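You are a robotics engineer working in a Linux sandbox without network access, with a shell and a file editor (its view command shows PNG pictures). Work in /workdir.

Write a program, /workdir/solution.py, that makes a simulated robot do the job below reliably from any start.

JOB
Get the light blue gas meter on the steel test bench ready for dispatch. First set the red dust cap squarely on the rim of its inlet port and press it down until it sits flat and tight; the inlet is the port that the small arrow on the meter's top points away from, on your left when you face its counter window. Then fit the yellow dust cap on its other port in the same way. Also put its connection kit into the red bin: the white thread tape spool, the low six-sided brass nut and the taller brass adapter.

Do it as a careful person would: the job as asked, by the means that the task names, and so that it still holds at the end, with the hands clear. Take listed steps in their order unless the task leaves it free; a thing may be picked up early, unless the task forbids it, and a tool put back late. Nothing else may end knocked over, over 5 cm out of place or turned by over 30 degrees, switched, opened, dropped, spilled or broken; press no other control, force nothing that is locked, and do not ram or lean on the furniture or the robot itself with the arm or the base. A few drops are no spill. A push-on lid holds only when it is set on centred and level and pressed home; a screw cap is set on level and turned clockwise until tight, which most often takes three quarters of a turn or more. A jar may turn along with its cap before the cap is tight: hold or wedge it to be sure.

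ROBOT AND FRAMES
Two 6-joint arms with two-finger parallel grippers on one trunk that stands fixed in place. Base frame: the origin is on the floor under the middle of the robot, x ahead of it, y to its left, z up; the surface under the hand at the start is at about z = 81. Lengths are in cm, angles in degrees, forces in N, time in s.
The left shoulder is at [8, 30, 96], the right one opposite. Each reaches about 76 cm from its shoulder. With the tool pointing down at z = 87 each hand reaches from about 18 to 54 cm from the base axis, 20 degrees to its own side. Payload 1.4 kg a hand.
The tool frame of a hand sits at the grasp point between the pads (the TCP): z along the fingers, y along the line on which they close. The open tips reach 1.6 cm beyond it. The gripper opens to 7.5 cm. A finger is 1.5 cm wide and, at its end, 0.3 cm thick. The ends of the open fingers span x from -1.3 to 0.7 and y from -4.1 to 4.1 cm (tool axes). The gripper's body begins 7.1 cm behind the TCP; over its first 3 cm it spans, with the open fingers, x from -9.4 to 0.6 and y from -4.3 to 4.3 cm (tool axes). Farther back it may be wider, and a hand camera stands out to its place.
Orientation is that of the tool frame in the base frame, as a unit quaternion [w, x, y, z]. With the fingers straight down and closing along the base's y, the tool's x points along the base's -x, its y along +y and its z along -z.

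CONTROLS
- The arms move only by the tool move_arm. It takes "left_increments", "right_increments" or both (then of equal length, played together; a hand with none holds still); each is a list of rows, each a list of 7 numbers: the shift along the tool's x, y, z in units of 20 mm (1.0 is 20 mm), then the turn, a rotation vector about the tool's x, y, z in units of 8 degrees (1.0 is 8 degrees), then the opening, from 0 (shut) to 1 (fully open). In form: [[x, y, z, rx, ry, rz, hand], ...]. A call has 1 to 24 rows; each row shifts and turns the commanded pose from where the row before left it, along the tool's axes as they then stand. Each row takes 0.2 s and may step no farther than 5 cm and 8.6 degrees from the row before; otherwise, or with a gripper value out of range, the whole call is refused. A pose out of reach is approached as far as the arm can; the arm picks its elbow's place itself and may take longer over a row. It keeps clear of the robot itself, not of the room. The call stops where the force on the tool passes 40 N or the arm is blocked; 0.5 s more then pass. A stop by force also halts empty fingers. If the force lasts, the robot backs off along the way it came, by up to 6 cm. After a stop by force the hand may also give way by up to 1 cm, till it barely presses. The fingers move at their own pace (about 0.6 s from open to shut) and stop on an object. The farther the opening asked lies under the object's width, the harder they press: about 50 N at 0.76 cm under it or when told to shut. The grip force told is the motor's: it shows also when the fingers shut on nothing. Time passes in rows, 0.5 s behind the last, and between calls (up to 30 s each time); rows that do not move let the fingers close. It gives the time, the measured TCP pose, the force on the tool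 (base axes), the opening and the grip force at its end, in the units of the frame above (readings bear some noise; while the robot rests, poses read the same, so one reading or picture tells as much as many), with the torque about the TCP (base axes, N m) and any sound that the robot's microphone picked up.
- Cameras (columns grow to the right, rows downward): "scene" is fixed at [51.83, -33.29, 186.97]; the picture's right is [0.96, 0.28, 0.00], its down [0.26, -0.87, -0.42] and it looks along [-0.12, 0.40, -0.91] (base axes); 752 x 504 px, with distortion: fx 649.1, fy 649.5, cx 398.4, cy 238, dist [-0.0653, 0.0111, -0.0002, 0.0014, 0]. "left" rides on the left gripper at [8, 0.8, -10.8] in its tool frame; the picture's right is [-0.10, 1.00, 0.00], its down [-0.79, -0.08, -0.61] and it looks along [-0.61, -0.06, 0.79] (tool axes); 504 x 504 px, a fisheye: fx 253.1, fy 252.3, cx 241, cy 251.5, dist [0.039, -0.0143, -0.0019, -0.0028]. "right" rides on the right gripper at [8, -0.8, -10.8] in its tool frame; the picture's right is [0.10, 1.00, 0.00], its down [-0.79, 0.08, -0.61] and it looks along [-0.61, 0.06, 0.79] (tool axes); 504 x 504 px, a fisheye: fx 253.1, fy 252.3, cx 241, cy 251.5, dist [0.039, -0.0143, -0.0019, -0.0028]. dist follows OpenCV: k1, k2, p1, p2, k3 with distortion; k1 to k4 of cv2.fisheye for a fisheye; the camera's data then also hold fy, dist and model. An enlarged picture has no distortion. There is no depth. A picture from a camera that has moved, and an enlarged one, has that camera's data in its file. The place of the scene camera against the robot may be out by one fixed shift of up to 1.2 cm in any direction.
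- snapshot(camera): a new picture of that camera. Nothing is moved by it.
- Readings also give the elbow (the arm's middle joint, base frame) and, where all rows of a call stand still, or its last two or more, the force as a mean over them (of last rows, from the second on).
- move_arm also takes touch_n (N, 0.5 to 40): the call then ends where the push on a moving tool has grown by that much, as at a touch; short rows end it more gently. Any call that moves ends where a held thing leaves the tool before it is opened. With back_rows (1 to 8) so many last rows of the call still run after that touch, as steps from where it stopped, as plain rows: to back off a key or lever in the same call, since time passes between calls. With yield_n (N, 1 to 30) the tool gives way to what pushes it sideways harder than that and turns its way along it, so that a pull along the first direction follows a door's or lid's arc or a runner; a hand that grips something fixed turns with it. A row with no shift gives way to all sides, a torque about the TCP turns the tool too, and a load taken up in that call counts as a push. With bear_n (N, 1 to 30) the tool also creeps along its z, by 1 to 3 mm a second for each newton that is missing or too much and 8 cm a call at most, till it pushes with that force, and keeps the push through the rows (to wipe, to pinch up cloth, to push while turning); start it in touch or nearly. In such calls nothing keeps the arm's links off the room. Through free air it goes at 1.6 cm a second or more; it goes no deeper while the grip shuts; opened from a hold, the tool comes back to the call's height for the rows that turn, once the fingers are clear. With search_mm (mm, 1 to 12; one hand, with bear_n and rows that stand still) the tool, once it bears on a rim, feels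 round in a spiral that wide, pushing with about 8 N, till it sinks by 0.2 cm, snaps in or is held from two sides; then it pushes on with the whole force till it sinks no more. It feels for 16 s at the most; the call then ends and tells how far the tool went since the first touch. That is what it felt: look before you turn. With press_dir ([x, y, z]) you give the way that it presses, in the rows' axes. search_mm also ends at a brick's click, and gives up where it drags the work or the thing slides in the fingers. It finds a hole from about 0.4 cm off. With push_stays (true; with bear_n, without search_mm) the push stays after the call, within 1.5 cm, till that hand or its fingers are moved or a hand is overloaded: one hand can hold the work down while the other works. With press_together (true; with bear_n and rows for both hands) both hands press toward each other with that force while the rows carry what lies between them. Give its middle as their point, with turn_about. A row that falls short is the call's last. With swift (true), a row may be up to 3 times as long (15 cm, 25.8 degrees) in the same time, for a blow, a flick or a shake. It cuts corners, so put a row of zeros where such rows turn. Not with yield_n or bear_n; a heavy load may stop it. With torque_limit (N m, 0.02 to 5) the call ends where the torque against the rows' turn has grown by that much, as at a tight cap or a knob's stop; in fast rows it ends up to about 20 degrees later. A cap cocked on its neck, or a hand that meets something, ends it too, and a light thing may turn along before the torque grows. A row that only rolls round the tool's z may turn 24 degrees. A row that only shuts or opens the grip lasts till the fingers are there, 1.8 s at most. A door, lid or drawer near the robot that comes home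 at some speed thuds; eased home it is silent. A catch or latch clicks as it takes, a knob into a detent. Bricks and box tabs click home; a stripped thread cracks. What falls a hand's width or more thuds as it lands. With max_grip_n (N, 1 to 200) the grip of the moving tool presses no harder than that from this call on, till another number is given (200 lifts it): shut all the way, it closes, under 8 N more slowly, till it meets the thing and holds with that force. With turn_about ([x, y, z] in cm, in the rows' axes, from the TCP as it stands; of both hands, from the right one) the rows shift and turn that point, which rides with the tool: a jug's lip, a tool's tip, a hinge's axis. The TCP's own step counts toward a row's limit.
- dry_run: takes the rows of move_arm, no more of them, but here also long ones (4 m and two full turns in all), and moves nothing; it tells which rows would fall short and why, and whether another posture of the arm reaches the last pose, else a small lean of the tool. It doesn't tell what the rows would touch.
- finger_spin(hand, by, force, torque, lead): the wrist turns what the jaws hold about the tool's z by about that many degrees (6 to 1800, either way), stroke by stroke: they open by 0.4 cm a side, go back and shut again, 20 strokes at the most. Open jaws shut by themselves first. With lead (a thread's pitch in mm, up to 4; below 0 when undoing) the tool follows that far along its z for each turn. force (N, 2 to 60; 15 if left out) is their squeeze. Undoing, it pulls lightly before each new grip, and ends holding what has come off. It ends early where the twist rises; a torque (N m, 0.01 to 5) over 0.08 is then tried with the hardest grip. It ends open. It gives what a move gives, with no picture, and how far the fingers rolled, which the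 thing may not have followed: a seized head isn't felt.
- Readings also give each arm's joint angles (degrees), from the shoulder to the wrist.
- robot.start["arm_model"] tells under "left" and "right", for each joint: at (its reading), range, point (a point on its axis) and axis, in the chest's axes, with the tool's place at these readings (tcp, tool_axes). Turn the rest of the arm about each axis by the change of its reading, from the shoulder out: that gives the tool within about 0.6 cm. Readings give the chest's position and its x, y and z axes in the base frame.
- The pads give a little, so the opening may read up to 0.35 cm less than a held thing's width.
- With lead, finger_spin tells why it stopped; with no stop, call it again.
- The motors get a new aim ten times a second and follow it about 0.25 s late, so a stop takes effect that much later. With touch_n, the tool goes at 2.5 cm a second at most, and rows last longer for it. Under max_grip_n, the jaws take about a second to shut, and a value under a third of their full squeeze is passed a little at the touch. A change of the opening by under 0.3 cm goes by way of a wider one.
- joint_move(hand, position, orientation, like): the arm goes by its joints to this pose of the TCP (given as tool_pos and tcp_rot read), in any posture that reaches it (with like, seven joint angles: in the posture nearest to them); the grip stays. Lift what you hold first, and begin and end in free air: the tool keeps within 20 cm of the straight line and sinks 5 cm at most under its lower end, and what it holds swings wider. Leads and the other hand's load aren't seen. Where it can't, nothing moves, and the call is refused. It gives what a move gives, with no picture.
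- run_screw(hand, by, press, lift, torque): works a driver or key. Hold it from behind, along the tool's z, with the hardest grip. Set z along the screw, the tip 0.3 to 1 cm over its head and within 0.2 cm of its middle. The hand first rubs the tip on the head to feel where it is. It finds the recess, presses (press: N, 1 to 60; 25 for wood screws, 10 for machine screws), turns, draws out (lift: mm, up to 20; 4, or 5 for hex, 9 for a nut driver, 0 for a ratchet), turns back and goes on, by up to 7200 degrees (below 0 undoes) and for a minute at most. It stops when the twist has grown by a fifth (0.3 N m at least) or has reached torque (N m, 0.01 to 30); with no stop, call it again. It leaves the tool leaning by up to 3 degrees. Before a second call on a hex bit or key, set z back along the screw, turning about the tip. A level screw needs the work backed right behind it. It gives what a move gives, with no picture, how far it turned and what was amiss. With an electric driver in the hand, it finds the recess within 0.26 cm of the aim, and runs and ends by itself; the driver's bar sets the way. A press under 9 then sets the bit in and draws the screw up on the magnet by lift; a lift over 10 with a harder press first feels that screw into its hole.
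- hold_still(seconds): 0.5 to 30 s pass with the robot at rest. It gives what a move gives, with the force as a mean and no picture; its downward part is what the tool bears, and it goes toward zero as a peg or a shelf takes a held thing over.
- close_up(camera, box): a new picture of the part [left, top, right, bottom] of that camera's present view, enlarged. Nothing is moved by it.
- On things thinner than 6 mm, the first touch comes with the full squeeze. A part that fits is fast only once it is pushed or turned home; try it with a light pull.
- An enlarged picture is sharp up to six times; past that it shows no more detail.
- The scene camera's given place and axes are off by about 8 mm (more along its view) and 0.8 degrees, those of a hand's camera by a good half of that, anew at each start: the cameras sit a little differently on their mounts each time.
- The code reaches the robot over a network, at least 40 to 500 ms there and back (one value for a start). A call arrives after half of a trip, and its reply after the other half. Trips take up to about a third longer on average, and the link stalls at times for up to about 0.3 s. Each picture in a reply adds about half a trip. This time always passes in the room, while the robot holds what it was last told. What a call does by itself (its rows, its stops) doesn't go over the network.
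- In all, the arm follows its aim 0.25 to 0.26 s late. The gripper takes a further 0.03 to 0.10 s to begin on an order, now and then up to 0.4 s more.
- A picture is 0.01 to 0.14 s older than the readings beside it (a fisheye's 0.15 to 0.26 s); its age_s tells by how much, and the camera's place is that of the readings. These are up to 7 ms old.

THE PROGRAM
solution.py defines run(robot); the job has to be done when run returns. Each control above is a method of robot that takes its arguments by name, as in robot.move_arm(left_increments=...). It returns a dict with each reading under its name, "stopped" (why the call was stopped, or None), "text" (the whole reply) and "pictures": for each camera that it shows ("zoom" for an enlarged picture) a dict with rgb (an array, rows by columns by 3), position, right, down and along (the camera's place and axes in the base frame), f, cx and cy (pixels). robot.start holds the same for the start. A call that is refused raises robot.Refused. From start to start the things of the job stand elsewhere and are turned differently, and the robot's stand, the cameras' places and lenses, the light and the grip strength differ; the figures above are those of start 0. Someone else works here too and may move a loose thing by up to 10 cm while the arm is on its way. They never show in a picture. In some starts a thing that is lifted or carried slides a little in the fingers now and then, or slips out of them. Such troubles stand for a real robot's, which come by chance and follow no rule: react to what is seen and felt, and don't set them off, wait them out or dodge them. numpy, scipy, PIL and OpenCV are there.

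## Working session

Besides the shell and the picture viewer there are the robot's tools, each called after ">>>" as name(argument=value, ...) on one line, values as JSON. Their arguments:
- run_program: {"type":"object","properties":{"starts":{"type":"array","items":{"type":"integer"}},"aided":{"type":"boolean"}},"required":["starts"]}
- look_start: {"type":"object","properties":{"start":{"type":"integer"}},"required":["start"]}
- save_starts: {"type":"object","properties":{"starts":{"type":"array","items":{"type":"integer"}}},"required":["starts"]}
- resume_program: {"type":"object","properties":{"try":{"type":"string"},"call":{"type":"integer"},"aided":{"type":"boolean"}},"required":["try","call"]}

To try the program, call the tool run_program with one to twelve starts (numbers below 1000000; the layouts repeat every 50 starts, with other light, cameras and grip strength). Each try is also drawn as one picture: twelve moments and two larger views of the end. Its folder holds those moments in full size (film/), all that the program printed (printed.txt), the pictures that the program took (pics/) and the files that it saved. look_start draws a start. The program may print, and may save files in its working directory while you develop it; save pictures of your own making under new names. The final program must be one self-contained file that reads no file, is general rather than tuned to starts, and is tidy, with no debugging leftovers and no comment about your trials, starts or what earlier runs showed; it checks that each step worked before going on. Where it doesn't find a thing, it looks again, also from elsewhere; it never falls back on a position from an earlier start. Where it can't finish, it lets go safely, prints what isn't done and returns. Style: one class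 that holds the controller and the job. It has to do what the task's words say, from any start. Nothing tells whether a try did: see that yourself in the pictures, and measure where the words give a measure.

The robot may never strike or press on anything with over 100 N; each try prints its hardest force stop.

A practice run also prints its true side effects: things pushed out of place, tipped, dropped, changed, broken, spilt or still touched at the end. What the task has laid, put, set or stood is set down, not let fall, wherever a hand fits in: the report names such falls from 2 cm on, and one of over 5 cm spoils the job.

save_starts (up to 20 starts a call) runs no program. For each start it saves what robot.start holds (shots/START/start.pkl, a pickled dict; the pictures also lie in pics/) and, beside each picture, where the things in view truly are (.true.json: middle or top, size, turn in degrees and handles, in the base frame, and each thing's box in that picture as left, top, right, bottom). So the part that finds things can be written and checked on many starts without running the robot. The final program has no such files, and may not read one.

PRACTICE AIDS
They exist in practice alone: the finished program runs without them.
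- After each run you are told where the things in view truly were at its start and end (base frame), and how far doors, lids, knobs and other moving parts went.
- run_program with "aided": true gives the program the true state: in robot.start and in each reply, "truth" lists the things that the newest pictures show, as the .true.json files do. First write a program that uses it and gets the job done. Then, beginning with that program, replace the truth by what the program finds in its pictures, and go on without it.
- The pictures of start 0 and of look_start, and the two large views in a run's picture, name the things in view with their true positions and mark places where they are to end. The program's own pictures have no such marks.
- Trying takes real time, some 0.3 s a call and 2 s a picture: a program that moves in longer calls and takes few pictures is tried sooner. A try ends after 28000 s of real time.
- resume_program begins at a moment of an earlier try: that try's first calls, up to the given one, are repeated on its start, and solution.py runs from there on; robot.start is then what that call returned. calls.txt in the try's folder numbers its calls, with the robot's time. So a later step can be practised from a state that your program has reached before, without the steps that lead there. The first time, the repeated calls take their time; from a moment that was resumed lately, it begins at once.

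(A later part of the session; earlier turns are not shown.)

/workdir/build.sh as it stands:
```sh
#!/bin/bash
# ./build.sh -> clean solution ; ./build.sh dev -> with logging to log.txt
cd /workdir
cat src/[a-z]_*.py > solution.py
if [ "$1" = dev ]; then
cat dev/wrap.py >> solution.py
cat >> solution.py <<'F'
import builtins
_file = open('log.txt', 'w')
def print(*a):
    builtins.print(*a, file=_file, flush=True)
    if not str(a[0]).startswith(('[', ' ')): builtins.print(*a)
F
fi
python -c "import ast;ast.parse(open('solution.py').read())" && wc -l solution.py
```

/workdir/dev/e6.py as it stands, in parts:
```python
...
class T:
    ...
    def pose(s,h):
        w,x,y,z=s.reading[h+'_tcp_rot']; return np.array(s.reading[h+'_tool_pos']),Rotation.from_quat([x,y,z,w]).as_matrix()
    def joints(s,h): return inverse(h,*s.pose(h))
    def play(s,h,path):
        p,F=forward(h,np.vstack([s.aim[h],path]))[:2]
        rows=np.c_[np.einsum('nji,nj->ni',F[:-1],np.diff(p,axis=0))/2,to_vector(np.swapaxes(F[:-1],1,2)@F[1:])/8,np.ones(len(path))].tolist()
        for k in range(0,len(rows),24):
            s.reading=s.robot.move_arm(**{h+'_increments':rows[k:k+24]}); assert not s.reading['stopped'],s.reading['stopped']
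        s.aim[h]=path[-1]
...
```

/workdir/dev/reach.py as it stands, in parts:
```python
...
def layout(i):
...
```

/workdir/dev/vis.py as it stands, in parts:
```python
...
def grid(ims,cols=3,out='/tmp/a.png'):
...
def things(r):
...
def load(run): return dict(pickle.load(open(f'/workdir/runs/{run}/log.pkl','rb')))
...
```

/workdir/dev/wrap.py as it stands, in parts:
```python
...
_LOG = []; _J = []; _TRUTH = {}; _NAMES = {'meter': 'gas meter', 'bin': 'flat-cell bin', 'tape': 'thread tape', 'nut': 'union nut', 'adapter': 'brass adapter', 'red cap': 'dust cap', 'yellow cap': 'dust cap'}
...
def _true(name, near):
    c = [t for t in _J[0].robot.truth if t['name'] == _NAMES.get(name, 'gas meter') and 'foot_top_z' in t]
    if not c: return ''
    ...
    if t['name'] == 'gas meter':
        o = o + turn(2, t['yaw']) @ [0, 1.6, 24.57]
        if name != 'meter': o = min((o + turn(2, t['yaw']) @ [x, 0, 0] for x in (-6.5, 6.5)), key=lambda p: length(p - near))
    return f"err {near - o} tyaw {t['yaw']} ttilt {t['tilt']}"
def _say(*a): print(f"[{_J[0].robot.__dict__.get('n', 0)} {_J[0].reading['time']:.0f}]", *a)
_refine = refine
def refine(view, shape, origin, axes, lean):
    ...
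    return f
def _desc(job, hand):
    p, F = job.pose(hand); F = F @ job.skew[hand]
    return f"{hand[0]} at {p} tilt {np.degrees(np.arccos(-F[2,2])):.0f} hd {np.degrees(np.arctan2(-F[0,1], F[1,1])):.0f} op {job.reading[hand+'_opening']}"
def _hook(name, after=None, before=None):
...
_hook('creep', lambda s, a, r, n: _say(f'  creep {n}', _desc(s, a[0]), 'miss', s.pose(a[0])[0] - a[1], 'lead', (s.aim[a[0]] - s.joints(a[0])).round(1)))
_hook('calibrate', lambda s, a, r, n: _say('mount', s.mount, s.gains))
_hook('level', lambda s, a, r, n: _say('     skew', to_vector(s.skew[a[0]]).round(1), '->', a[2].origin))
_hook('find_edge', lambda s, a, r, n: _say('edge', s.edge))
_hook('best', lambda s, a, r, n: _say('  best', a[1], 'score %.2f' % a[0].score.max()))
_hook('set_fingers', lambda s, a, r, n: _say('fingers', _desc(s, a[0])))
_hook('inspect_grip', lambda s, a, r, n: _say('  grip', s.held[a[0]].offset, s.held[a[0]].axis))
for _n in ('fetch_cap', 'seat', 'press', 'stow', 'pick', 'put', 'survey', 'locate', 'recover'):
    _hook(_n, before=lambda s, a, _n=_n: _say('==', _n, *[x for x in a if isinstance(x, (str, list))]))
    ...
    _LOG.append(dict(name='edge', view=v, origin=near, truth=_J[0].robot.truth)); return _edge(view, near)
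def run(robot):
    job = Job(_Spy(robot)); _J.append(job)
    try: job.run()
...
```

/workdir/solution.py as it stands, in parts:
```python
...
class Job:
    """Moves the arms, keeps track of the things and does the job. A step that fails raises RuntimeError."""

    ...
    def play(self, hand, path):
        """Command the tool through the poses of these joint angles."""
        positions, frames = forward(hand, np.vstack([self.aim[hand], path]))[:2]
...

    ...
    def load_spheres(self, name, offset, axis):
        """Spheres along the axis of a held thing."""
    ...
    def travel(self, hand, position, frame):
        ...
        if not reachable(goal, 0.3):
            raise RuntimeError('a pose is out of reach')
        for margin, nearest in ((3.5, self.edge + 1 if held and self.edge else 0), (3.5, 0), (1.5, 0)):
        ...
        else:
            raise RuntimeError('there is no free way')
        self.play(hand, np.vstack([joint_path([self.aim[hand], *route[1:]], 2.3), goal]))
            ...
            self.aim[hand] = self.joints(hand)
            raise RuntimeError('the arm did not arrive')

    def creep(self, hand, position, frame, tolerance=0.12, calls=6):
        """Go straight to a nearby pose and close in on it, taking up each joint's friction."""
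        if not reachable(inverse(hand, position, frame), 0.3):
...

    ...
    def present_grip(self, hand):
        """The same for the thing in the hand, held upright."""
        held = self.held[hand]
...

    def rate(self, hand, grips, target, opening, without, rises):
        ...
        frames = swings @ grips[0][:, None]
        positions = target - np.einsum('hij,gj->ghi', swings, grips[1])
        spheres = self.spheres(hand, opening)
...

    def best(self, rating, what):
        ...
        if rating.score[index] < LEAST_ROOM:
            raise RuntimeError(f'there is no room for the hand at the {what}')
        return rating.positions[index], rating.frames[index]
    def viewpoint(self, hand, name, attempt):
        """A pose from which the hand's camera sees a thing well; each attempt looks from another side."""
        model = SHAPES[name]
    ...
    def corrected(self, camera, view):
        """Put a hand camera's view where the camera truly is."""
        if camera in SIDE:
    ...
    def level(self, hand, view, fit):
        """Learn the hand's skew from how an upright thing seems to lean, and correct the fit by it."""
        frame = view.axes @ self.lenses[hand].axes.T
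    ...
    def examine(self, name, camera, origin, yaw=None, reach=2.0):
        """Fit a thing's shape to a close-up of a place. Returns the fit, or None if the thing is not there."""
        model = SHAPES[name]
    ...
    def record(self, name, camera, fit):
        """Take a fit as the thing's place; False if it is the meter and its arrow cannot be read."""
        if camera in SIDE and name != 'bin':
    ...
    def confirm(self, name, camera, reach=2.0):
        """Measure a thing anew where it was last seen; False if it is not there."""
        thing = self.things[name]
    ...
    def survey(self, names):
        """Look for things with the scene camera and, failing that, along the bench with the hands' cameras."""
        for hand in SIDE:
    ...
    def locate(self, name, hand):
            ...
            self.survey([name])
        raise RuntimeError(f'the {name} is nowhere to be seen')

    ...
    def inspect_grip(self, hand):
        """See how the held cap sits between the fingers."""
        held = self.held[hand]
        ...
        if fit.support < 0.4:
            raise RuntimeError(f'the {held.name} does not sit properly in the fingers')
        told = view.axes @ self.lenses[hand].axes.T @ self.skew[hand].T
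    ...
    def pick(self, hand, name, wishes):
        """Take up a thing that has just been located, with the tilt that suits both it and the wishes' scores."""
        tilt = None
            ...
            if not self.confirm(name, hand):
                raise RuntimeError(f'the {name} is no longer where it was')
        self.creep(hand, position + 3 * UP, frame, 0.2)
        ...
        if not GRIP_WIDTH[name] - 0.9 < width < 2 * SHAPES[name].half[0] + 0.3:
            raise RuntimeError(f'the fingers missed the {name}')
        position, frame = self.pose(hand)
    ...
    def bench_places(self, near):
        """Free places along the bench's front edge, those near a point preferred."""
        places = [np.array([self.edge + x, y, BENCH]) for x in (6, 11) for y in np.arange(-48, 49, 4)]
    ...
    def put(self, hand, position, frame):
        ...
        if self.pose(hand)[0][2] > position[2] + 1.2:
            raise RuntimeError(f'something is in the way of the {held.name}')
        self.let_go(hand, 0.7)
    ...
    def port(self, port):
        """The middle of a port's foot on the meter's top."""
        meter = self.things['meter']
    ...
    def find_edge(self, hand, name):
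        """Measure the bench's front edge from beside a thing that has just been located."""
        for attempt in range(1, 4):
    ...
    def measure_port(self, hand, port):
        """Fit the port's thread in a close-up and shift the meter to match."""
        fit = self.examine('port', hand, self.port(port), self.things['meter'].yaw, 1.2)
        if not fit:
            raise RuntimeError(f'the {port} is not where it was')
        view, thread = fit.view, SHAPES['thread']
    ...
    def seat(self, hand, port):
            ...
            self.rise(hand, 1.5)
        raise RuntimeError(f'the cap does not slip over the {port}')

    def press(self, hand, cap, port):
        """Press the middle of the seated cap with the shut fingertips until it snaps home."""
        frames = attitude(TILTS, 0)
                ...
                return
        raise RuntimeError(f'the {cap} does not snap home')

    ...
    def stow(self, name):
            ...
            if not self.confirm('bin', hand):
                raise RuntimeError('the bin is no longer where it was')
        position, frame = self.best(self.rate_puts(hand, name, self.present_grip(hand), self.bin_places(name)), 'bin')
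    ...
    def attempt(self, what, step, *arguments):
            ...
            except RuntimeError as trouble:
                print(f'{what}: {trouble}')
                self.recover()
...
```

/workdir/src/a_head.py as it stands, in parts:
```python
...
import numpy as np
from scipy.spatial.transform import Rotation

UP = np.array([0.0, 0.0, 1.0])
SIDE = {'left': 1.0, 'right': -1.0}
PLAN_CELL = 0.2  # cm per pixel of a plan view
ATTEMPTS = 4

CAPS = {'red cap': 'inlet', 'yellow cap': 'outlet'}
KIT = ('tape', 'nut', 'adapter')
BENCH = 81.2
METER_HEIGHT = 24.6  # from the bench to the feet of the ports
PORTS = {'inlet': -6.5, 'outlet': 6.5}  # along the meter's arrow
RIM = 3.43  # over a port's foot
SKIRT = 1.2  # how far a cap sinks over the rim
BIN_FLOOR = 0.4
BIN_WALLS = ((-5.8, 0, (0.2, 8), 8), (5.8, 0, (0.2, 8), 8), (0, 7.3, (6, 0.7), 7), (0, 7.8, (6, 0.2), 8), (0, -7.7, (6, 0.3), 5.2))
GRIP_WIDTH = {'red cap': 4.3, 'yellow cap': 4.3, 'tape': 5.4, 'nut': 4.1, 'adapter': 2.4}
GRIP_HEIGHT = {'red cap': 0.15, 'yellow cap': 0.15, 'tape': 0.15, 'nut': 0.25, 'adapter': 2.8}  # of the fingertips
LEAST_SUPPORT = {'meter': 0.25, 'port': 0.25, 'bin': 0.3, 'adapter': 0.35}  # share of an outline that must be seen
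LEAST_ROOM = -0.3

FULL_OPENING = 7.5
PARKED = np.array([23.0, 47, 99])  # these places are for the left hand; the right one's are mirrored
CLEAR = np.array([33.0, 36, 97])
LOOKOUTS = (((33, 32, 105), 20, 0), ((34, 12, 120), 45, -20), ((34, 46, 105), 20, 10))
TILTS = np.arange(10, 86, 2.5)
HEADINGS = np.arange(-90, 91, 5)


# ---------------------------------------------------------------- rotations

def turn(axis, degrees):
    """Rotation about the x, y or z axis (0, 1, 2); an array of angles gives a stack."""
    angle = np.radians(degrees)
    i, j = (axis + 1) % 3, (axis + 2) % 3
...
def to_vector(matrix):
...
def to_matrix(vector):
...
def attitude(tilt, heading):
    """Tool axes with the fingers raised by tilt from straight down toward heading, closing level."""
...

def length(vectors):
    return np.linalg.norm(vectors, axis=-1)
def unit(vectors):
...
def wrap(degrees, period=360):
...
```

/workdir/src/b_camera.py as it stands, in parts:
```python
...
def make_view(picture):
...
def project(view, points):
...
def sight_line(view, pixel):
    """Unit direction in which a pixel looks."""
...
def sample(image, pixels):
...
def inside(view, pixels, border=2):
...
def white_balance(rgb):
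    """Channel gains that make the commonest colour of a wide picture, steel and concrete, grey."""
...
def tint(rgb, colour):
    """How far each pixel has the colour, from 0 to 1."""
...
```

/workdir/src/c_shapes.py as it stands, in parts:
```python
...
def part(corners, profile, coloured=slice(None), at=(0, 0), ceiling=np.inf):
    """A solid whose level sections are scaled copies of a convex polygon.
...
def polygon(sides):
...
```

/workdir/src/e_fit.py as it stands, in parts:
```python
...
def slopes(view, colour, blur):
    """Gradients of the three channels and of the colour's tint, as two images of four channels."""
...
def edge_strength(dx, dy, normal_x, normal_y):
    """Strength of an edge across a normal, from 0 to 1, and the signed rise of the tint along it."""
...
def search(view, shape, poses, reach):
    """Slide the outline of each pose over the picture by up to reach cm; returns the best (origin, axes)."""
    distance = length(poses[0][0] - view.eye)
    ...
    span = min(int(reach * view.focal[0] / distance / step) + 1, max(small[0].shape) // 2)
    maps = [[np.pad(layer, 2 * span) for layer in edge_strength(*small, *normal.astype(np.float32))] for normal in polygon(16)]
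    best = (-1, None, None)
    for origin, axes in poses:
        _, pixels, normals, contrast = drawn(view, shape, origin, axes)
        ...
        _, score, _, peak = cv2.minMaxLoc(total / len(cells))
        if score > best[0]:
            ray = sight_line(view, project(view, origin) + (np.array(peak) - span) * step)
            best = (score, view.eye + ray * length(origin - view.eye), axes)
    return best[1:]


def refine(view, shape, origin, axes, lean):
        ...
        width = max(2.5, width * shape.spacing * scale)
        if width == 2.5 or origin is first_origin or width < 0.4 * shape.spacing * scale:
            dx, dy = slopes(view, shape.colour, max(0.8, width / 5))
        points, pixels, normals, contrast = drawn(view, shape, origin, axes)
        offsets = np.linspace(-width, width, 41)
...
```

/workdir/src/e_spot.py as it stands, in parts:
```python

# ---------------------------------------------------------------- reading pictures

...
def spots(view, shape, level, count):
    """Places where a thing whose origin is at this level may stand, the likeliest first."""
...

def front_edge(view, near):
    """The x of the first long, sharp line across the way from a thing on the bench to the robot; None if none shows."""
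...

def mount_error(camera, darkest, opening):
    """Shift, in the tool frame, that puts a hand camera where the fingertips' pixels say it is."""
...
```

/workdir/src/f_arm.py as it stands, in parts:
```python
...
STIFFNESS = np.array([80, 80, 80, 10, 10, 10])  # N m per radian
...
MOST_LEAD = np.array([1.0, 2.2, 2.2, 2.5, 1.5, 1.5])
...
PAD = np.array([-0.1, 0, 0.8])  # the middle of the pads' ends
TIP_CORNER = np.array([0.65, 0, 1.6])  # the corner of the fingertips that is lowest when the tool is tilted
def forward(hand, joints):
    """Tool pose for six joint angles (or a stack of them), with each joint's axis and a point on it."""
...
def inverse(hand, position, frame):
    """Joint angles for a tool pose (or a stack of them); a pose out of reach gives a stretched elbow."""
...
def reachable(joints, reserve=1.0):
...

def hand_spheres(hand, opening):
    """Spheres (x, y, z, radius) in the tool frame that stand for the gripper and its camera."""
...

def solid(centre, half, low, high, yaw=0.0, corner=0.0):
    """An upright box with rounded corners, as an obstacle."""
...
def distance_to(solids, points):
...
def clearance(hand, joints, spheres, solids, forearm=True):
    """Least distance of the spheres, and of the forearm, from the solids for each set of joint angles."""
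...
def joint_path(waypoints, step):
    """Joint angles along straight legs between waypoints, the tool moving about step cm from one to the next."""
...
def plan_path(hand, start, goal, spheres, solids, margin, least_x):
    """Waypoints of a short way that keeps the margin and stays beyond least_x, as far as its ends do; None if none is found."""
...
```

View /tmp/a.png

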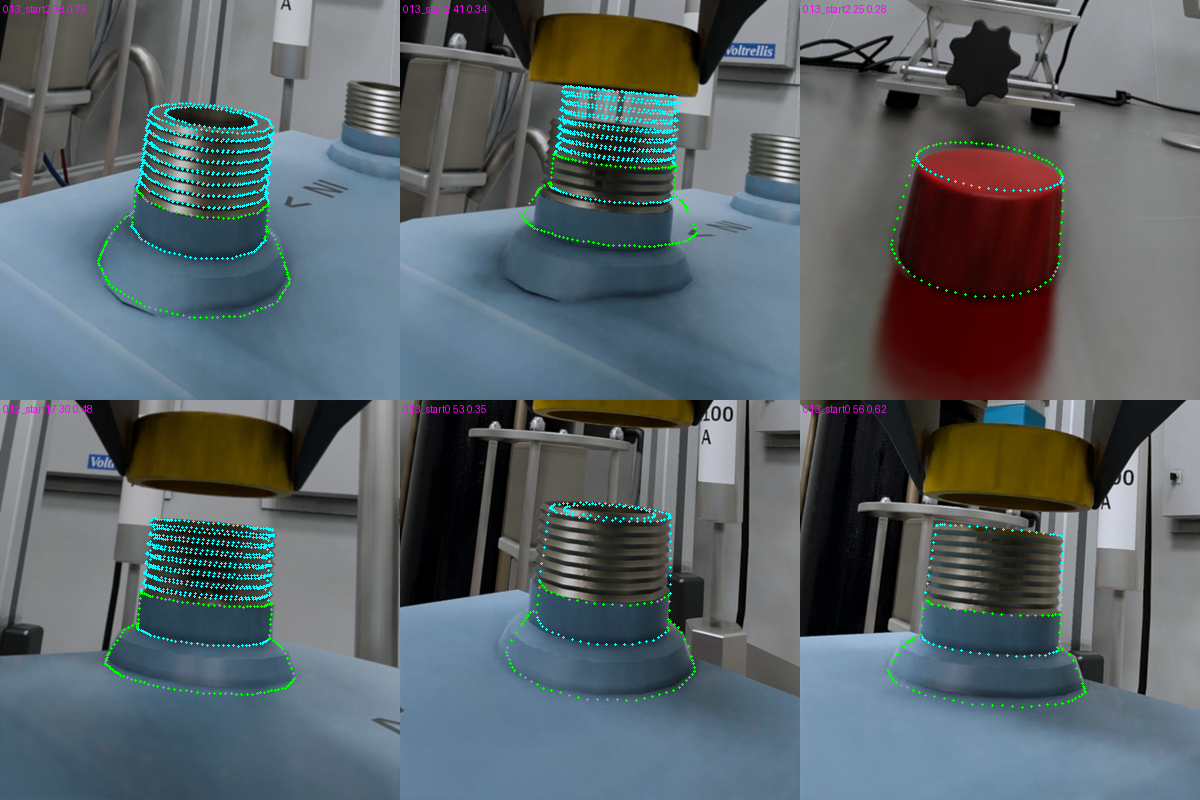

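```bash
cd /workdir; cp -r src src_v1; python - <<'E'
s=open('src/a_head.py').read()
a=s.index("PLAN_CELL"); b=s.index("# ---------------------------------------------------------------- rotations")
s=s[:a]+'''PLAN_CELL = 0.2  # cm per pixel of a plan view
ATTEMPTS = 5

CAPS = {'red cap': 'inlet', 'yellow cap': 'outlet'}
KIT = ('tape', 'nut', 'adapter')
LOOKALIKES = ('yellow cap', 'nut', 'adapter')
BENCH = 81.0
METER_HEIGHT = 24.57  # from the bench to the feet of the ports
PORTS = {'inlet': -6.5, 'outlet': 6.5}  # along the meter's arrow
RIM = 3.43  # over a port's foot
SKIRT = 1.2  # how far a cap sinks over the rim
BIN_FLOOR = 0.4
BIN_WALLS = (  # x, y, half size and height, in the bin's own frame
    (-5.55, 0, (0.2, 7.9), 8), (5.55, 0, (0.2, 7.9), 8), (0, 7.75, (5.7, 0.2), 8), (0, 7.1, (5.5, 0.5), 7),
    (0, -7.6, (5.7, 0.3), 4.6), (-5.1, -7.75, (0.5, 0.2), 8), (5.1, -7.75, (0.5, 0.2), 8))
DROPS = {0: 0, 0.7: -0.3, 1.4: -0.55, 2.8: -1.5}  # heights for letting go where the hand is cramped, and their merit
GRIP_WIDTH = {'red cap': 4.3, 'yellow cap': 4.3, 'tape': 5.4, 'nut': 3.9, 'adapter': 2.2}
GRIP_HEIGHT = {'red cap': 0.2, 'yellow cap': 0.2, 'tape': 0.2, 'nut': 0.3, 'adapter': 2.7}  # of the fingertips
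LEAST_ROOM = -0.2
NO_GOOD = -99.0

FULL_OPENING = 7.5
PARKED = np.array([23.0, 47, 99])  # these places are for the left hand; the right one's are mirrored
CLEAR = np.array([33.0, 36, 97])
LOOKOUTS = (((33, 32, 105), 20, 0), ((34, 12, 120), 45, -20), ((34, 46, 105), 20, 10))  # place, tilt, heading
TILTS = np.arange(10, 86, 2.5)
HEADINGS = np.arange(-90, 91, 5)


'''+s[b:]
s=s.replace("from scipy.spatial","from scipy.ndimage import map_coordinates\nfrom scipy.optimize import least_squares\nfrom scipy.spatial")
s=s.replace('''def length(''','''def heading_of(frames):
    """The level direction in which a tilted tool points."""
    return unit(np.cross(frames[..., 1], UP))


def length(''')
open('src/a_head.py','w').write(s)

open('src/d_models.py','w').write('''
def shape(parts, colour, spacing, half, height, period=0, support=0.45):
    """A thing's model. It looks the same when turned by period; 0 stands for round.

    Support is the share of its outline that must lie on edges of a picture for it to count as seen.
    """
    return SimpleNamespace(parts=parts, colour=colour, spacing=spacing, half=half, height=height, period=period,
                           support=support)


def port_part(x, threaded=False):
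    """A port from the meter's top to its rim: blue boss and neck, then the steel thread."""
    crests = [ring for z in np.linspace(1.88, 3.35, 7) for ring in ((1.48, z - 0.08), (1.66, z))]
    profile = [(0, 0), (2.39, 0), (2.06, 0.61), (1.7, 0.82), (1.7, 1.67), *(crests if threaded else []),
               (1.61, 3.5), (1.21, 3.5), (1.21, 2.0)]
    return part(polygon(14)[:, ::-1] * [-1, 1], np.array(profile) * 0.98, coloured=slice(4), at=(x, 0))


def cap_part(z=0.0, **options):
    profile = np.array([(0, 0), (2.15, 0), (2.15, 1.43), (2.1, 1.55), (1.98, 1.6), (0, 1.6)])
    return part(polygon(48), profile + [0, z], **options)


def bin_part():
    """A tapered tray with rounded corners, whose wall is cut down to a lip at the -y end."""
    side = np.array([(4.6, -7.9), (4.7, -7.9), (5.2, -7.9), (5.54, -7.76), (5.68, -7.4),
                     (5.68, 7.4), (5.54, 7.76), (5.2, 7.9)])
    corners = np.vstack([side, side[::-1] * [-1, 1]])
    return part(corners, [(0, 0), (0.957, 0), (1, 8), (0.955, 8), (0.912, BIN_FLOOR), (0, BIN_FLOOR)],
                ceiling=np.where(np.abs(corners[:, 0]) < 4.65, 4.45, 8))


def meter_shape(capped):
    """The meter is known by its two ports, with the caps that are on them."""
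    parts = [port_part(x) for x in PORTS.values()]
    parts += [cap_part(RIM - SKIRT, coloured=slice(0), at=(PORTS[port], 0)) for port in capped]
    return shape(parts, 'blue', 0.35, (10, 7), 3.5, 360 if len(capped) == 1 else 180, support=0.33)


SHAPES = {
    'red cap': shape([cap_part()], 'red', 0.2, (2.15, 2.15), 1.6),
    'yellow cap': shape([cap_part()], 'yellow', 0.2, (2.15, 2.15), 1.6),
    'tape': shape([part(polygon(32), [(1.15, 0), (2.68, 0), (2.68, 0.2), (2.4, 0.2), (2.4, 1.3), (2.68, 1.3),
                                      (2.68, 1.5), (1.15, 1.5), (1.15, 0)])], 'white', 0.25, (2.7, 2.7), 1.5),
    'nut': shape([part(polygon(6), [(1.6, 0), (2.2, 0), (2.2, 1.7), (2.1, 1.8), (1.6, 1.8), (1.6, 0)])],
                 'yellow', 0.2, (2.2, 2.2), 1.8, 60),
    'adapter': shape([part(polygon(16), [(0, 0), (1.48, 0), (1.48, 1.58), (0, 1.58)]),
                      part(polygon(6), [(0, 1.58), (2.0, 1.58), (2.0, 2.33), (1.8, 2.48), (0, 2.48)]),
                      part(polygon(16), [(0, 2.48), (1.03, 2.48), (1.03, 4.0), (0.8, 4.0), (0.8, 2.48)])],
                     'yellow', 0.2, (2.0, 2.0), 4.0, 60),
    'bin': shape([bin_part()], 'red', 0.7, (6, 8), 8, 360, support=0.35),
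    'meter': meter_shape([]),
    'port': shape([port_part(0, threaded=True)], 'blue', 0.12, (2.4, 2.4), 3.5, support=0.4),
}
''')

s=open('src/e_fit.py').read()
s=s.replace('''by up to reach cm; returns the best (origin, axes)."""''','''by up to reach cm; returns the moved poses, best first."""''')
s=s.replace("    best = (-1, None, None)\n","    found = []\n")
s=s.replace('''        if score > best[0]:
            ray = sight_line(view, project(view, origin) + (np.array(peak) - span) * step)
            best = (score, view.eye + ray * length(origin - view.eye), axes)
    return best[1:]
''','''        ray = sight_line(view, project(view, origin) + (np.array(peak) - span) * step)
        found.append((score, view.eye + ray * length(origin - view.eye), axes))
    return [(origin, axes) for _, origin, axes in sorted(found, key=lambda entry: -entry[0])]
''')
s=s.replace('''    maps = [[np.pad(layer, 2 * span) for layer in edge_strength(*small, *normal.astype(np.float32))] for normal in polygon(16)]
''','''    maps = [[np.pad(layer, 2 * span) for layer in edge_strength(*small, *normal)]
            for normal in polygon(16).astype(np.float32)]
''')
s=s.replace('''        if width == 2.5 or origin is first_origin or width < 0.4 * shape.spacing * scale:
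            dx, dy = slopes(view, shape.colour, max(0.8, width / 5))
''','''        dx, dy = slopes(view, shape.colour, max(0.8, width / 5))
''')
s+='''

def best_fit(view, shape, poses, reach, lean):
    """The best supported of the fits that begin near these poses."""
    fits = [refine(view, shape, *pose, lean) for pose in search(view, shape, poses, reach)[:3]]
    return max(fits, key=lambda fit: fit.support)
'''
open('src/e_fit.py','w').write(s)

s=open('src/e_spot.py').read()
a=s.index('def mount_error')
s=s[:a]+'''def mount_error(view):
    """Shift that puts a hand camera, given in the tool frame, where the dark outline of the open fingers says it is."""
    corners = np.array([(-2.77, 3.75, -1.5), (-0.46, 3.75, 1.47), (0.65, 3.75, 1.47), (0.65, 4.03, 1.47),
                        (0.65, 4.5, -1.2), (0.65, 4.93, -2.2)])
    finger = np.linspace(corners[:-1], corners[1:], 9)[1:-1].reshape(-1, 3)
    fingers = np.vstack([finger, finger * [1, -1, 1]])
    grey = view.rgb.mean(-1)
    dark = np.uint8(grey < np.percentile(grey, [15, 55]).mean())
    depth = cv2.distanceTransform(dark, cv2.DIST_L2, 0) - cv2.distanceTransform(1 - dark, cv2.DIST_L2, 0) - dark + 0.5

    def misfit(shift):
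        return map_coordinates(depth, project(view, fingers - shift).T[::-1], order=1, mode='nearest')

    shift = np.zeros(3)
    for pixels in (30, 6, 1):
        shift = least_squares(misfit, shift, loss='cauchy', f_scale=pixels, x_scale=0.1).x
    return shift if np.median(np.abs(misfit(shift))) < 2 else None
'''
s=s.replace('''def front_edge''','''def lip_match(view, origin, yaw):
    """Positive if the bin's low lip is at its -y end, going by whether its farther end has a wall above the lip."""
    axes = turn(2, yaw)
    away = np.sign((origin - view.eye) @ axes)
    x, z = np.meshgrid(np.linspace(-1, 3.5, 10), np.linspace(5.8, 7.2, 5))
    wall = origin + (np.dstack([x, np.full_like(x, 7.7), z]) * [*away[:2], 1]) @ axes.T
    return away[1] * (tint(sample(view.rgb, project(view, wall)), 'red').mean() - 0.5)


def front_edge''')
open('src/e_spot.py','w').write(s)

s=open('src/f_arm.py').read()
s=s.replace('''def hand_spheres''','''def slant(hand, positions, frames, height):
    """The level step back, for each cm of rise, that a tool needs to get this much higher within reach."""
    steps = -0.9 * heading_of(frames)
    for share in (0.6, 0.3, 0):
        step = -share * heading_of(frames)
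        fits = reachable(inverse(hand, positions + height * (UP + step), frames), 0.8)
        steps = np.where(fits[..., None], step, steps)
    return steps


def hand_spheres''')
s=s.replace('''def solid(''','''def load_spheres(held):
    """The same for a thing in the hand."""
    model = SHAPES[held.name]
    return np.array([[*(held.offset + held.axis * z), model.half[0]] for z in (0.3, model.height - 0.3)])


def solid(''')
open('src/f_arm.py','w').write(s)
E
cat > src/g_job.py <<'E'

# ---------------------------------------------------------------- the job

class Job:
    """Moves the arms, keeps track of the things and does the job. A step that fails raises RuntimeError."""

    def __init__(self, robot):
        self.robot = robot
        self.reading = robot.start
        self.snapped = False
        self.aim = {hand: self.joints(hand) for hand in SIDE}  # the joint angles last commanded
        self.opening = dict.fromkeys(SIDE, FULL_OPENING)
        self.held = dict.fromkeys(SIDE)
        self.skew = {hand: np.eye(3) for hand in SIDE}  # the true tool axes in those that the motors tell
        self.doubt = {hand: 3.5 ** 2 * np.eye(3) for hand in SIDE}  # the covariance of the skew
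        self.mount = {hand: np.zeros(3) for hand in SIDE}
        self.lenses = {camera: make_view(picture) for camera, picture in robot.start['pictures'].items()}
        self.gains = {camera: white_balance(lens.rgb) for camera, lens in self.lenses.items()}
        self.shapes = dict(SHAPES)
        self.things = {}
        self.capped = []
        self.stowed = {}  # where the things in the bin stand, in the bin's own frame
        self.bench = BENCH  # as the readings of the hand at work have it
        self.edge = None

    # ------------------------------------------------------------ moving

    def pose(self, hand):
        w, x, y, z = self.reading[hand + '_tcp_rot']
        return np.array(self.reading[hand + '_tool_pos']), Rotation.from_quat([x, y, z, w]).as_matrix()

    def joints(self, hand):
        return inverse(hand, *self.pose(hand))

    def play(self, hand, path):
        """Command the tool through the poses of these joint angles."""
        path = np.array(path)
        while len(path):
            positions, frames = forward(hand, np.vstack([self.aim[hand], path[:24]]))[:2]
            shifts = np.einsum('nji,nj->ni', frames[:-1], np.diff(positions, axis=0)) / 2
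            turns = to_vector(np.swapaxes(frames[:-1], 1, 2) @ frames[1:]) / 8
            rows = np.c_[shifts, turns, np.full(len(shifts), self.opening[hand] / FULL_OPENING)]
            self.reading = self.robot.move_arm(**{hand + '_increments': rows.tolist()})
            self.snapped |= any(line.startswith('heard') and 'snap' in line for line in self.reading['text'].splitlines())
            stopped, held = self.reading['stopped'] or '', self.held[hand]
            self.aim[hand] = self.joints(hand) if stopped else path[len(rows) - 1]
            if held and ('left the tool' in stopped or self.reading[hand + '_opening'] < held.width - 1.0):
                self.held[hand] = None
                raise RuntimeError(f'the {held.name} slipped out of the fingers')
            if stopped and 'left the tool' not in stopped:
                raise RuntimeError(stopped)
            path = path[length(path - self.aim[hand]).argmin():] if stopped else path[len(rows):]

    def set_fingers(self, hand, opening):
        self.opening[hand] = min(opening, FULL_OPENING)
        self.play(hand, [self.aim[hand]] * 4)

    def spheres(self, hand, opening):
        """The hand as it truly stands, in the tool frame that the motors tell."""
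        spheres = hand_spheres(hand, opening)
        spheres[:, :3] = spheres[:, :3] @ self.skew[hand].T
        return spheres

    def solids(self, without=()):
        """What is known to stand in the room, the bench first. A bin that is left out keeps its walls."""
        edge = self.edge or 36
        back = max([edge + 27 if self.edge else 80] + [thing.origin[0] + 9 for thing in self.things.values()])
        solids = [solid((edge + 50, 0), (50, 150), 50, self.bench), solid((back + 20, 0), (20, 150), self.bench, 150),
                  solid((2, 0), (11, 38), 80, 95)]
        for name, thing in self.things.items():
            at, yaw, model, z = thing.origin, thing.yaw, SHAPES[name], thing.origin[2]
            if name == 'meter':
                solids += [solid(at, model.half, self.bench, z, yaw, 1.5), solid(at, (10.7, 7.7), z - 15, z - 12, yaw),
                           solid(self.place(name, [0, -9, 0]), (7, 2), z - 11, z - 2.2, yaw)]
                solids += [solid(self.port(port), (2.2, 2.2), z, z + 3.9, corner=2.2)
                           for port in PORTS if port not in without]
            elif name not in without:
                solids.append(solid(at, model.half, z, z + model.height, yaw, 0 if name == 'bin' else model.half[0]))
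            elif name == 'bin':
                solids += [solid(self.place(name, [x, y, 0]), half, z, z + top, yaw) for x, y, half, top in BIN_WALLS]
        return solids

    def travel(self, hand, position, frame):
        """Go to a pose by a way that keeps clear of everything known, and over the bench with a load."""
        spheres = self.spheres(hand, max(self.reading[hand + '_opening'], self.opening[hand]))
        held = self.held[hand]
        if held:
            spheres = np.vstack([spheres, load_spheres(held)])
        goal = inverse(hand, position, frame)
        if not reachable(goal, 0.3):
            raise RuntimeError('a pose is out of reach')
        for margin, least_x in ((3.5, self.edge + 2 if held and self.edge else 0), (3.5, 0), (1.5, 0)):
            route = plan_path(hand, self.joints(hand), goal, spheres, self.solids(), margin, least_x)
            if route is not None:
                break
        else:
            raise RuntimeError('there is no free way')
        self.play(hand, np.vstack([joint_path([self.aim[hand], *route[1:]], 2.3), goal]))
        if length(self.pose(hand)[0] - position) > 3:
            self.aim[hand] = self.joints(hand)
            raise RuntimeError('the arm did not arrive')

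    def creep(self, hand, position, frame, tolerance=0.12, calls=6):
        """Go straight to a nearby pose and close in on it, taking up each joint's friction."""
        if not reachable(inverse(hand, position, frame), 0.3):
            raise RuntimeError('a pose is out of reach')
        before, wanted = None, np.zeros(6)
        for _ in range(calls):
            joints = self.joints(hand)
            here, axes, joint_axes, joint_points = forward(hand, joints)
            miss = np.r_[position - here, to_vector(frame @ axes.T)] * [1, 1, 0.5, 0.03, 0.03, 0.03]
            if length(miss[:3]) < tolerance and length(miss[3:]) < 0.04:
                break
            lead = self.aim[hand] - joints
            if before is None:
                shares = np.linspace(0, 1, int(length(miss * [1, 1, 2, 6, 6, 6])) + 2)[1:, None]
                line = inverse(hand, here + shares * (position - here), to_matrix(shares * miss[3:] / 0.03) @ axes)
                change, stuck = line[-1] - joints, 0
            else:
                jacobian = np.c_[np.radians(np.cross(joint_axes, here - joint_points)) * [1, 1, 0.5], joint_axes * 0.03].T
                change = np.linalg.solve(jacobian.T @ jacobian + 0.05 ** 2 * np.eye(6), jacobian.T @ miss)
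                damping = np.where(change * lead < 0, 0.15, 0.04)
                change = 0.85 * np.linalg.solve(jacobian.T @ jacobian + np.diag(damping ** 2), jacobian.T @ miss)
                stuck = (np.abs(joints - before) < 0.3 * np.abs(wanted)) & (change * wanted > 0)
                line = joint_path([joints, joints + change], 1.0)
            way = np.sign(change)
            push = np.maximum(way * lead + 0.25 * stuck * FRICTION, FRICTION * (0.8 if before is None else 0.5))
            lead = np.clip(np.where(np.abs(change) > 0.025, way * push, lead), -MOST_LEAD, MOST_LEAD)
            before, wanted = joints, change
            self.play(hand, joint_path([self.aim[hand], *(line + lead)], 2.3))

    def rise(self, hand, height):
        """Lift the tool as steeply as the arm can."""
        position, frame = self.pose(hand)
        for step in np.arange(height, 0, -1):
            higher = position + step * (UP + slant(hand, position, frame, step))
            if reachable(inverse(hand, higher, frame), 0.35):
                self.creep(hand, higher, frame, calls=1)
                return

    def is_parked(self, hand):
        return length(self.pose(hand)[0] - PARKED * [1, SIDE[hand], 1]) < 3

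    def park(self, *hands):
        for hand in hands:
            if not self.is_parked(hand) and not self.held[hand]:
                self.travel(hand, PARKED * [1, SIDE[hand], 1], attitude(0, 45 * SIDE[hand]))

    # ------------------------------------------------------------ choosing poses

    def grips(self, hand, name):
        """For each of TILTS, at heading 0: the tool's axes, and the way from the TCP to a gripped thing's origin."""
        frames = attitude(TILTS, 0)
        levers = frames @ PAD
        levers[:, 2] = (frames @ TIP_CORNER)[:, 2] - GRIP_HEIGHT[name]
        return frames @ self.skew[hand].T, levers

    def present_grip(self, hand):
        """The same for the thing in the hand, held upright."""
        held = self.held[hand]
        across = unit(np.array([0, 1, 0]) - held.axis[1] * held.axis)
        frame = np.array([np.cross(across, held.axis), across, held.axis])
        return frame[None], (frame @ held.offset)[None]

    def rate(self, hand, grips, target, opening, without, rises, enough=2.0):
        """Score each grip at each of HEADINGS by the room that the hand has at these rises over the target."""
        swings = turn(2, HEADINGS)
        frames = swings @ grips[0][:, None]
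        positions = target - np.einsum('hij,gj->ghi', swings, grips[1])
        steps = slant(hand, positions, frames, rises[-1])
        joints = [inverse(hand, positions + rise * UP + max(rise, 0) * steps, frames) for rise in rises]
        room = np.where(reachable(joints[rises.index(0)]) & reachable(joints[-1], 0.7), enough, NO_GOOD)
        spheres = self.spheres(hand, opening)
        bench, *others = self.solids(without)
        others = [other for other in others if distance_to([other], target) < 35]
        for angles in joints:
            live = room > LEAST_ROOM
            room[live] = np.minimum.reduce([room[live], clearance(hand, angles[live], spheres, others),
                                            clearance(hand, angles[live], spheres[spheres[:, 2] < -7.5], [bench])])
        score = np.where(room > LEAST_ROOM, room - 0.004 * np.abs(joints[0][..., 4] - 90), NO_GOOD)
        return SimpleNamespace(positions=positions, frames=frames, ways=UP + steps, score=score)

    def best(self, hand, rating, what, inertia=0.0):
        """The best pose of a rating and its way up. Inertia is the cost of each degree that the hand must turn."""
        turns = length(to_vector(self.pose(hand)[1].T @ rating.frames.reshape(-1, 3, 3))).reshape(rating.score.shape)
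        index = np.unravel_index((rating.score - inertia * turns).argmax(), turns.shape)
        if rating.score[index] < NO_GOOD / 2:
            raise RuntimeError(f'there is no room for the hand at the {what}')
        return rating.positions[index], rating.frames[index], rating.ways[index]

    def viewpoint(self, hand, name, attempt):
        """A pose from which the hand's camera sees a thing well; each attempt looks from another side."""
        target = self.things[name].origin + UP * SHAPES[name].height / 2
        radial = np.degrees(np.arctan2(target[1] - 30 * SIDE[hand], target[0] - 6))
        wanted_slope, wanted_range = {'meter': (28, 24), 'bin': (55, 28)}.get(name, (48, 23))
        slope, below, swing, distance = (grid.ravel() for grid in np.meshgrid(
            np.arange(20, 71, 7), (14, 22, 30, 38), np.arange(-50, 51, 10), np.arange(20, 45, 4)))
        frames = attitude(52 - slope + below, radial + swing) @ self.skew[hand].T
        eyes = target - distance[:, None] * (turn(2, radial + swing) @ turn(1, slope))[..., 0]
        positions = eyes - frames @ self.lenses[hand].eye
        joints = inverse(hand, positions, frames)
        cost = (np.abs(slope - wanted_slope) / 10 + np.abs(below - 22) / 12 + np.abs(distance - wanted_range) / 5
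                + np.abs(swing - (0, 30, -30)[attempt % 3]) / 20 + 99 * ~reachable(joints, 0.8))
        cost += 2 * np.maximum(0, 6 - clearance(hand, joints, self.spheres(hand, FULL_OPENING), self.solids()))
        if name not in ('meter', 'bin'):
            sight = np.linspace(eyes, target, 10)[:-1]
            cost += 3 * np.maximum(0, 2.5 - distance_to(self.solids((name, 'bin')), sight).min(0))
        if self.held[hand] and self.edge:
            cost += np.maximum(0, self.edge + 3 - positions[:, 0]) / 2
        return positions[cost.argmin()], frames[cost.argmin()]

    # ------------------------------------------------------------ the cameras

    def corrected(self, camera, view):
        """Put a hand camera's view where the camera truly is."""
        if camera in SIDE:
            lens = self.lenses[camera]
            frame = view.axes @ lens.axes.T
            view.pivot = view.eye - frame @ lens.eye
            frame = frame @ self.skew[camera]
            view.eye, view.axes = view.pivot + frame @ (lens.eye + self.mount[camera]), frame @ lens.axes
        return view

    def snapshot(self, camera):
        view = make_view(self.robot.snapshot(camera=camera)['pictures'][camera])
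        view.rgb *= self.gains[camera]
        return self.corrected(camera, view)

    def zoom(self, camera, whole, middle, radius):
        """An enlarged picture of the part of a camera's view that shows a ball round a point."""
        pixels = project(whole, middle + radius * np.vstack([whole.axes.T, -whole.axes.T]))
        box = np.clip([pixels.min(0), pixels.max(0)], 0, whole.rgb.shape[1::-1])
        view = make_view(self.robot.close_up(camera=camera, box=box.astype(int).ravel().tolist())['pictures']['zoom'])
        view.rgb *= self.gains[camera]
        return view

    def close_up(self, camera, middle, radius):
        """A close-up of a place in the room; None if it is out of the camera's view."""
        whole = SimpleNamespace(**vars(self.lenses[camera]))
        if camera in SIDE:
            position, frame = self.pose(camera)
            whole.eye, whole.axes = position + frame @ whole.eye, frame @ whole.axes
        whole = self.corrected(camera, whole)
        if inside(whole, project(whole, middle)) and unit(middle - whole.eye) @ whole.axes[:, 2] > 0.6:
            return self.corrected(camera, self.zoom(camera, whole, middle, radius))
        return None

    def in_tool_frame(self, hand, view):
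        position, frame = self.pose(hand)
        view.eye, view.axes = (view.eye - position) @ frame, frame.T @ view.axes
        return view

    def calibrate(self, hand):
        """Learn how a hand's camera sits from its own fingers, seen against changing backgrounds on the way to park."""
        self.play(hand, [self.aim[hand]])
        self.lenses[hand] = self.in_tool_frame(hand, make_view(self.robot.snapshot(camera=hand)['pictures'][hand]))
        brightest = 0
        for place, heading in ((CLEAR, 0), (CLEAR, 25), (PARKED, 45), (PARKED, 90), (PARKED, 10), (PARKED, 45)):
            goal = inverse(hand, place * [1, SIDE[hand], 1], attitude(0, heading * SIDE[hand]))
            self.play(hand, joint_path([self.aim[hand], goal, goal], 2.3))
            view = self.in_tool_frame(hand, self.zoom(hand, self.lenses[hand], np.zeros(3), 6.5))
            view.rgb = brightest = np.maximum(brightest, view.rgb)
            shift = mount_error(view) if heading == 45 else None
            if shift is not None:
                self.mount[hand] = shift
                return
        print(f'the {hand} camera could not be checked against its fingers')

    def level(self, hand, fit):
        """Learn the hand's skew from how an upright thing seems to lean, and correct the fit by it."""
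        view = fit.view
        frame = view.axes @ self.lenses[hand].axes.T
        lean = np.degrees(np.cross(fit.axes[:, 2], UP))[:2]
        noise = 0.6 ** 2 * np.eye(2) + (fit.axes @ fit.covariance[3:, 3:] @ fit.axes.T)[:2, :2]
        doubt = self.doubt[hand] + 0.7 ** 2 * np.eye(3)
        gain = doubt @ frame[:2].T @ np.linalg.inv(frame[:2] @ doubt @ frame[:2].T + noise)
        self.skew[hand] = self.skew[hand] @ to_matrix(gain @ lean)
        self.doubt[hand] = doubt - gain @ frame[:2] @ doubt
        correction = to_matrix(frame @ gain @ lean)
        fit.origin, view.eye = view.pivot + (np.array([fit.origin, view.eye]) - view.pivot) @ correction.T
        fit.axes, view.axes = correction @ fit.axes, correction @ view.axes

    # ------------------------------------------------------------ finding things

    def place(self, name, offset):
        """A point given in a thing's own frame."""
        thing = self.things[name]
        return thing.origin + turn(2, thing.yaw) @ offset

    def port(self, port):
        """The middle of a port's foot on the meter's top."""
        return self.place('meter', [PORTS[port], 0, 0])

    def match(self, view, name, origin, yaw, reach):
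        """The best fit of a thing's shape near a place; any yaw is tried if none is given."""
        model = self.shapes[name]
        if not model.period:
            yaws = [yaw or 0]
        else:
            yaws = np.arange(0, model.period, 7.5) if yaw is None else yaw + np.arange(-10, 11, 5)
        by_hand = hasattr(view, 'pivot')
        ranges = 1 + np.linspace(-1, 1, 7) * min(reach / length(origin - view.eye), 0.1) if by_hand else [1]
        poses = [(view.eye + (origin - view.eye) * r, turn(2, y)) for r in ranges for y in yaws]
        return best_fit(view, model, poses, reach, lean=4 if by_hand else 0.5)

    def examine(self, name, camera, origin, yaw, reach):
        """Fit a thing's shape to a close-up of a place. Returns the fit, or None if the thing is not there."""
        model = self.shapes[name]
        radius = length([*model.half, model.height / 2]) + 0.6 * reach
        view = self.close_up(camera, origin + UP * model.height / 2, radius)
        if view is None:
            return None
        fit = self.match(view, name, origin, yaw, reach)
        if fit.support < model.support or fit.shown < 0.6 or fit.axes[2, 2] < 0.97:
            return None
        if name in LOOKALIKES and fit.support < 0.65:
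            rivals = [self.match(view, rival, fit.origin, None, 1.5) for rival in LOOKALIKES if rival != name]
            if max(rival.support for rival in rivals) > fit.support:
                return None
        if camera == 'scene':
            ray = fit.origin - view.eye
            fit.origin = view.eye + ray * (origin[2] - view.eye[2]) / ray[2]
        fit.view, fit.rise = view, fit.origin[2] - origin[2]
        return fit if abs(fit.rise) < 3.5 else None

    def record(self, name, camera, fit):
        """Take a fit as the thing's place; False if it is the meter and its arrow cannot be read."""
        if camera in SIDE and name != 'bin':
            self.level(camera, fit)
        yaw = np.degrees(np.arctan2(fit.axes[1, 0], fit.axes[0, 0]))
        if name in ('meter', 'bin'):
            match = (arrow_match if name == 'meter' else lip_match)(fit.view, fit.origin, yaw)
            if name in self.things and (abs(match) < 0.15 or self.held.get(camera)):
                match = 90 - abs(wrap(yaw - self.things[name].yaw))
            elif abs(match) < 0.15 and name == 'meter':
                return False
            yaw += 0 if match > 0 else 180
        self.things[name] = SimpleNamespace(origin=fit.origin, yaw=yaw)
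        if name == 'bin':
            for item, offset in self.stowed.items():
                self.things[item].origin = self.place('bin', offset)
        foot = fit.origin[2] - METER_HEIGHT * (name == 'meter')
        if abs(foot - self.bench) < 4 and name not in self.stowed:
            for other, thing in self.things.items():
                if other != name and not (name == 'bin' and other in self.stowed):
                    thing.origin = thing.origin + UP * (foot - self.bench)
            self.bench = foot
        return True

    def confirm(self, name, camera, reach=2.0):
        """Measure a thing anew where it was last seen; False if it is not there."""
        thing = self.things[name]
        fit = self.examine(name, camera, thing.origin, thing.yaw if name in ('meter', 'bin') else None, reach)
        return bool(fit) and self.record(name, camera, fit)

    def scan(self, name, camera, view):
        """Search a whole picture for a thing: on the bench, and for what may have fallen, on the meter too."""
        model = self.shapes[name]
        places = spots(view, model, self.bench + METER_HEIGHT * (name == 'meter'), 5)
        if name in self.things:
            places.sort(key=lambda place: length(place - self.things[name].origin))
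        if name in CAPS and 'meter' in self.things:
            top = self.things['meter'].origin
            places += [place for place in spots(view, model, top[2], 5) if length(place - top) < 13]
        fits = []
        for place in places:
            fit = self.examine(name, camera, place, None, 1.5 + 0.5 * model.half[1])
            if fit and fit.support > model.support + 0.07:
                fits.append(fit)
                if fit.support > model.support + 0.17:
                    break
        return bool(fits) and self.record(name, camera, max(fits, key=lambda fit: fit.support))

    def survey(self, *names):
        """Look for things with the scene camera and, failing that, along the bench with the hands' cameras."""
        self.park(*SIDE)
        view = self.snapshot('scene')
        missing = [name for name in names if not self.scan(name, 'scene', view)]
        for hand in sorted(SIDE, reverse=any(name in CAPS for name in missing)):
            for position, tilt, heading in LOOKOUTS:
                if missing and not any(self.held.values()):
                    self.travel(hand, np.array(position) * [1, SIDE[hand], 1], attitude(tilt, heading * SIDE[hand]))
                    view = self.snapshot(hand)
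                    missing = [name for name in missing if not self.scan(name, hand, view)]
            self.park(hand)

    def locate(self, name, wanted_hand=None):
        """Measure a thing and its small neighbours from close by, searching if need be. Returns the hand used."""
        for attempt in range(3):
            if name in self.things:
                hand = wanted_hand or ('left' if self.things[name].origin[1] > -3 else 'right')
                self.park(*(other for other in SIDE if other != hand))
                self.travel(hand, *self.viewpoint(hand, name, attempt))
                if name not in ('meter', 'bin'):
                    for other in self.things.keys() - {name, 'meter', 'bin', *self.stowed}:
                        if length(self.things[other].origin - self.things[name].origin) < 16:
                            self.confirm(other, hand, 4.0)
                if self.confirm(name, hand, 4.0) or self.scan(name, hand, self.snapshot(hand)):
                    return hand
            self.survey(name)
        raise RuntimeError(f'the {name} is nowhere to be seen')

    def find_edge(self, hand, name):
        """Measure the bench's front edge from beside a thing that has just been located."""
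        for attempt in range(1, 4):
            self.edge = front_edge(self.snapshot(hand), self.things[name].origin)
            if self.edge:
                return
            self.travel(hand, *self.viewpoint(hand, name, attempt))

    def inspect_grip(self, hand):
        """See how the held cap sits between the fingers."""
        held = self.held[hand]
        position, frame = self.pose(hand)
        origin = position + frame @ held.offset
        upright = frame @ self.present_grip(hand)[0][0].T
        view = self.close_up(hand, origin + upright[:, 2] * 0.8, 3.6)
        poses = [(view.eye + (origin - view.eye) * r, upright @ turn(1, pivot))
                 for r in (0.94, 0.97, 1, 1.03, 1.06) for pivot in (0, -6, 6, -14, 14, -25, 25, -40, 40)]
        fit = best_fit(view, SHAPES[held.name], poses, 1.2, lean=5)
        if fit.support < 0.4:
            raise RuntimeError(f'the {held.name} does not sit properly in the fingers')
        told = view.axes @ self.lenses[hand].axes.T @ self.skew[hand].T
        held.offset, held.axis = (fit.origin - view.pivot) @ told, fit.axes[:, 2] @ told

    # ------------------------------------------------------------ picking and putting

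    def rate_pick(self, hand, name, origin):
        under = [port for port in PORTS if 'meter' in self.things and length(self.port(port) - origin) < 4.5]
        rating = self.rate(hand, self.grips(hand, name), origin, GRIP_WIDTH[name] + 2.6, (name, *under), (0, 2.5, 5, 10))
        if name == 'nut':
            rating.score -= 0.03 * np.abs(wrap(HEADINGS - self.things[name].yaw, 60))
        return rating

    def pick(self, hand, name, wishes):
        """Take up a thing that has just been located, with the tilt that suits both it and the wishes' scores."""
        tilt = None
        for look in range(4):
            origin = self.things[name].origin
            rating = self.rate_pick(hand, name, origin)
            rooms = rating.score.max(1)
            if tilt is None or rooms[tilt] < 0:
                tilt = (np.minimum(rooms, wishes) + 0.2 * (rooms + wishes) - 0.004 * TILTS).argmax()
            rating.score[np.arange(len(TILTS)) != tilt] = NO_GOOD
            position, frame, way = self.best(hand, rating, name, 0.01 * (look > 0))
            hover = position + way * np.clip(3.6 + origin[2] - (position + frame @ self.lenses[hand].eye)[2], 6, 10)
            if look == 3 or (look and length(self.pose(hand)[0] - hover) < 1.5):
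                break
            self.opening[hand] = min(GRIP_WIDTH[name] + 2.6, FULL_OPENING)
            self.travel(hand, hover, frame)
            if not self.confirm(name, hand):
                raise RuntimeError(f'the {name} is no longer where it was')
        self.creep(hand, position + 3 * way, frame, 0.2)
        self.creep(hand, position, frame)
        self.set_fingers(hand, 0)
        width = self.reading[hand + '_opening']
        if not GRIP_WIDTH[name] - 0.7 < width < 2 * SHAPES[name].half[0] + 0.3:
            raise RuntimeError(f'the fingers missed the {name}')
        position, frame = self.pose(hand)
        del self.things[name]
        self.held[hand] = SimpleNamespace(name=name, width=width, axis=frame[2], source=origin,
                                          offset=(origin - position) @ frame * [1, 0, 1])
        self.rise(hand, 6)

    def rate_puts(self, hand, name, grips, places):
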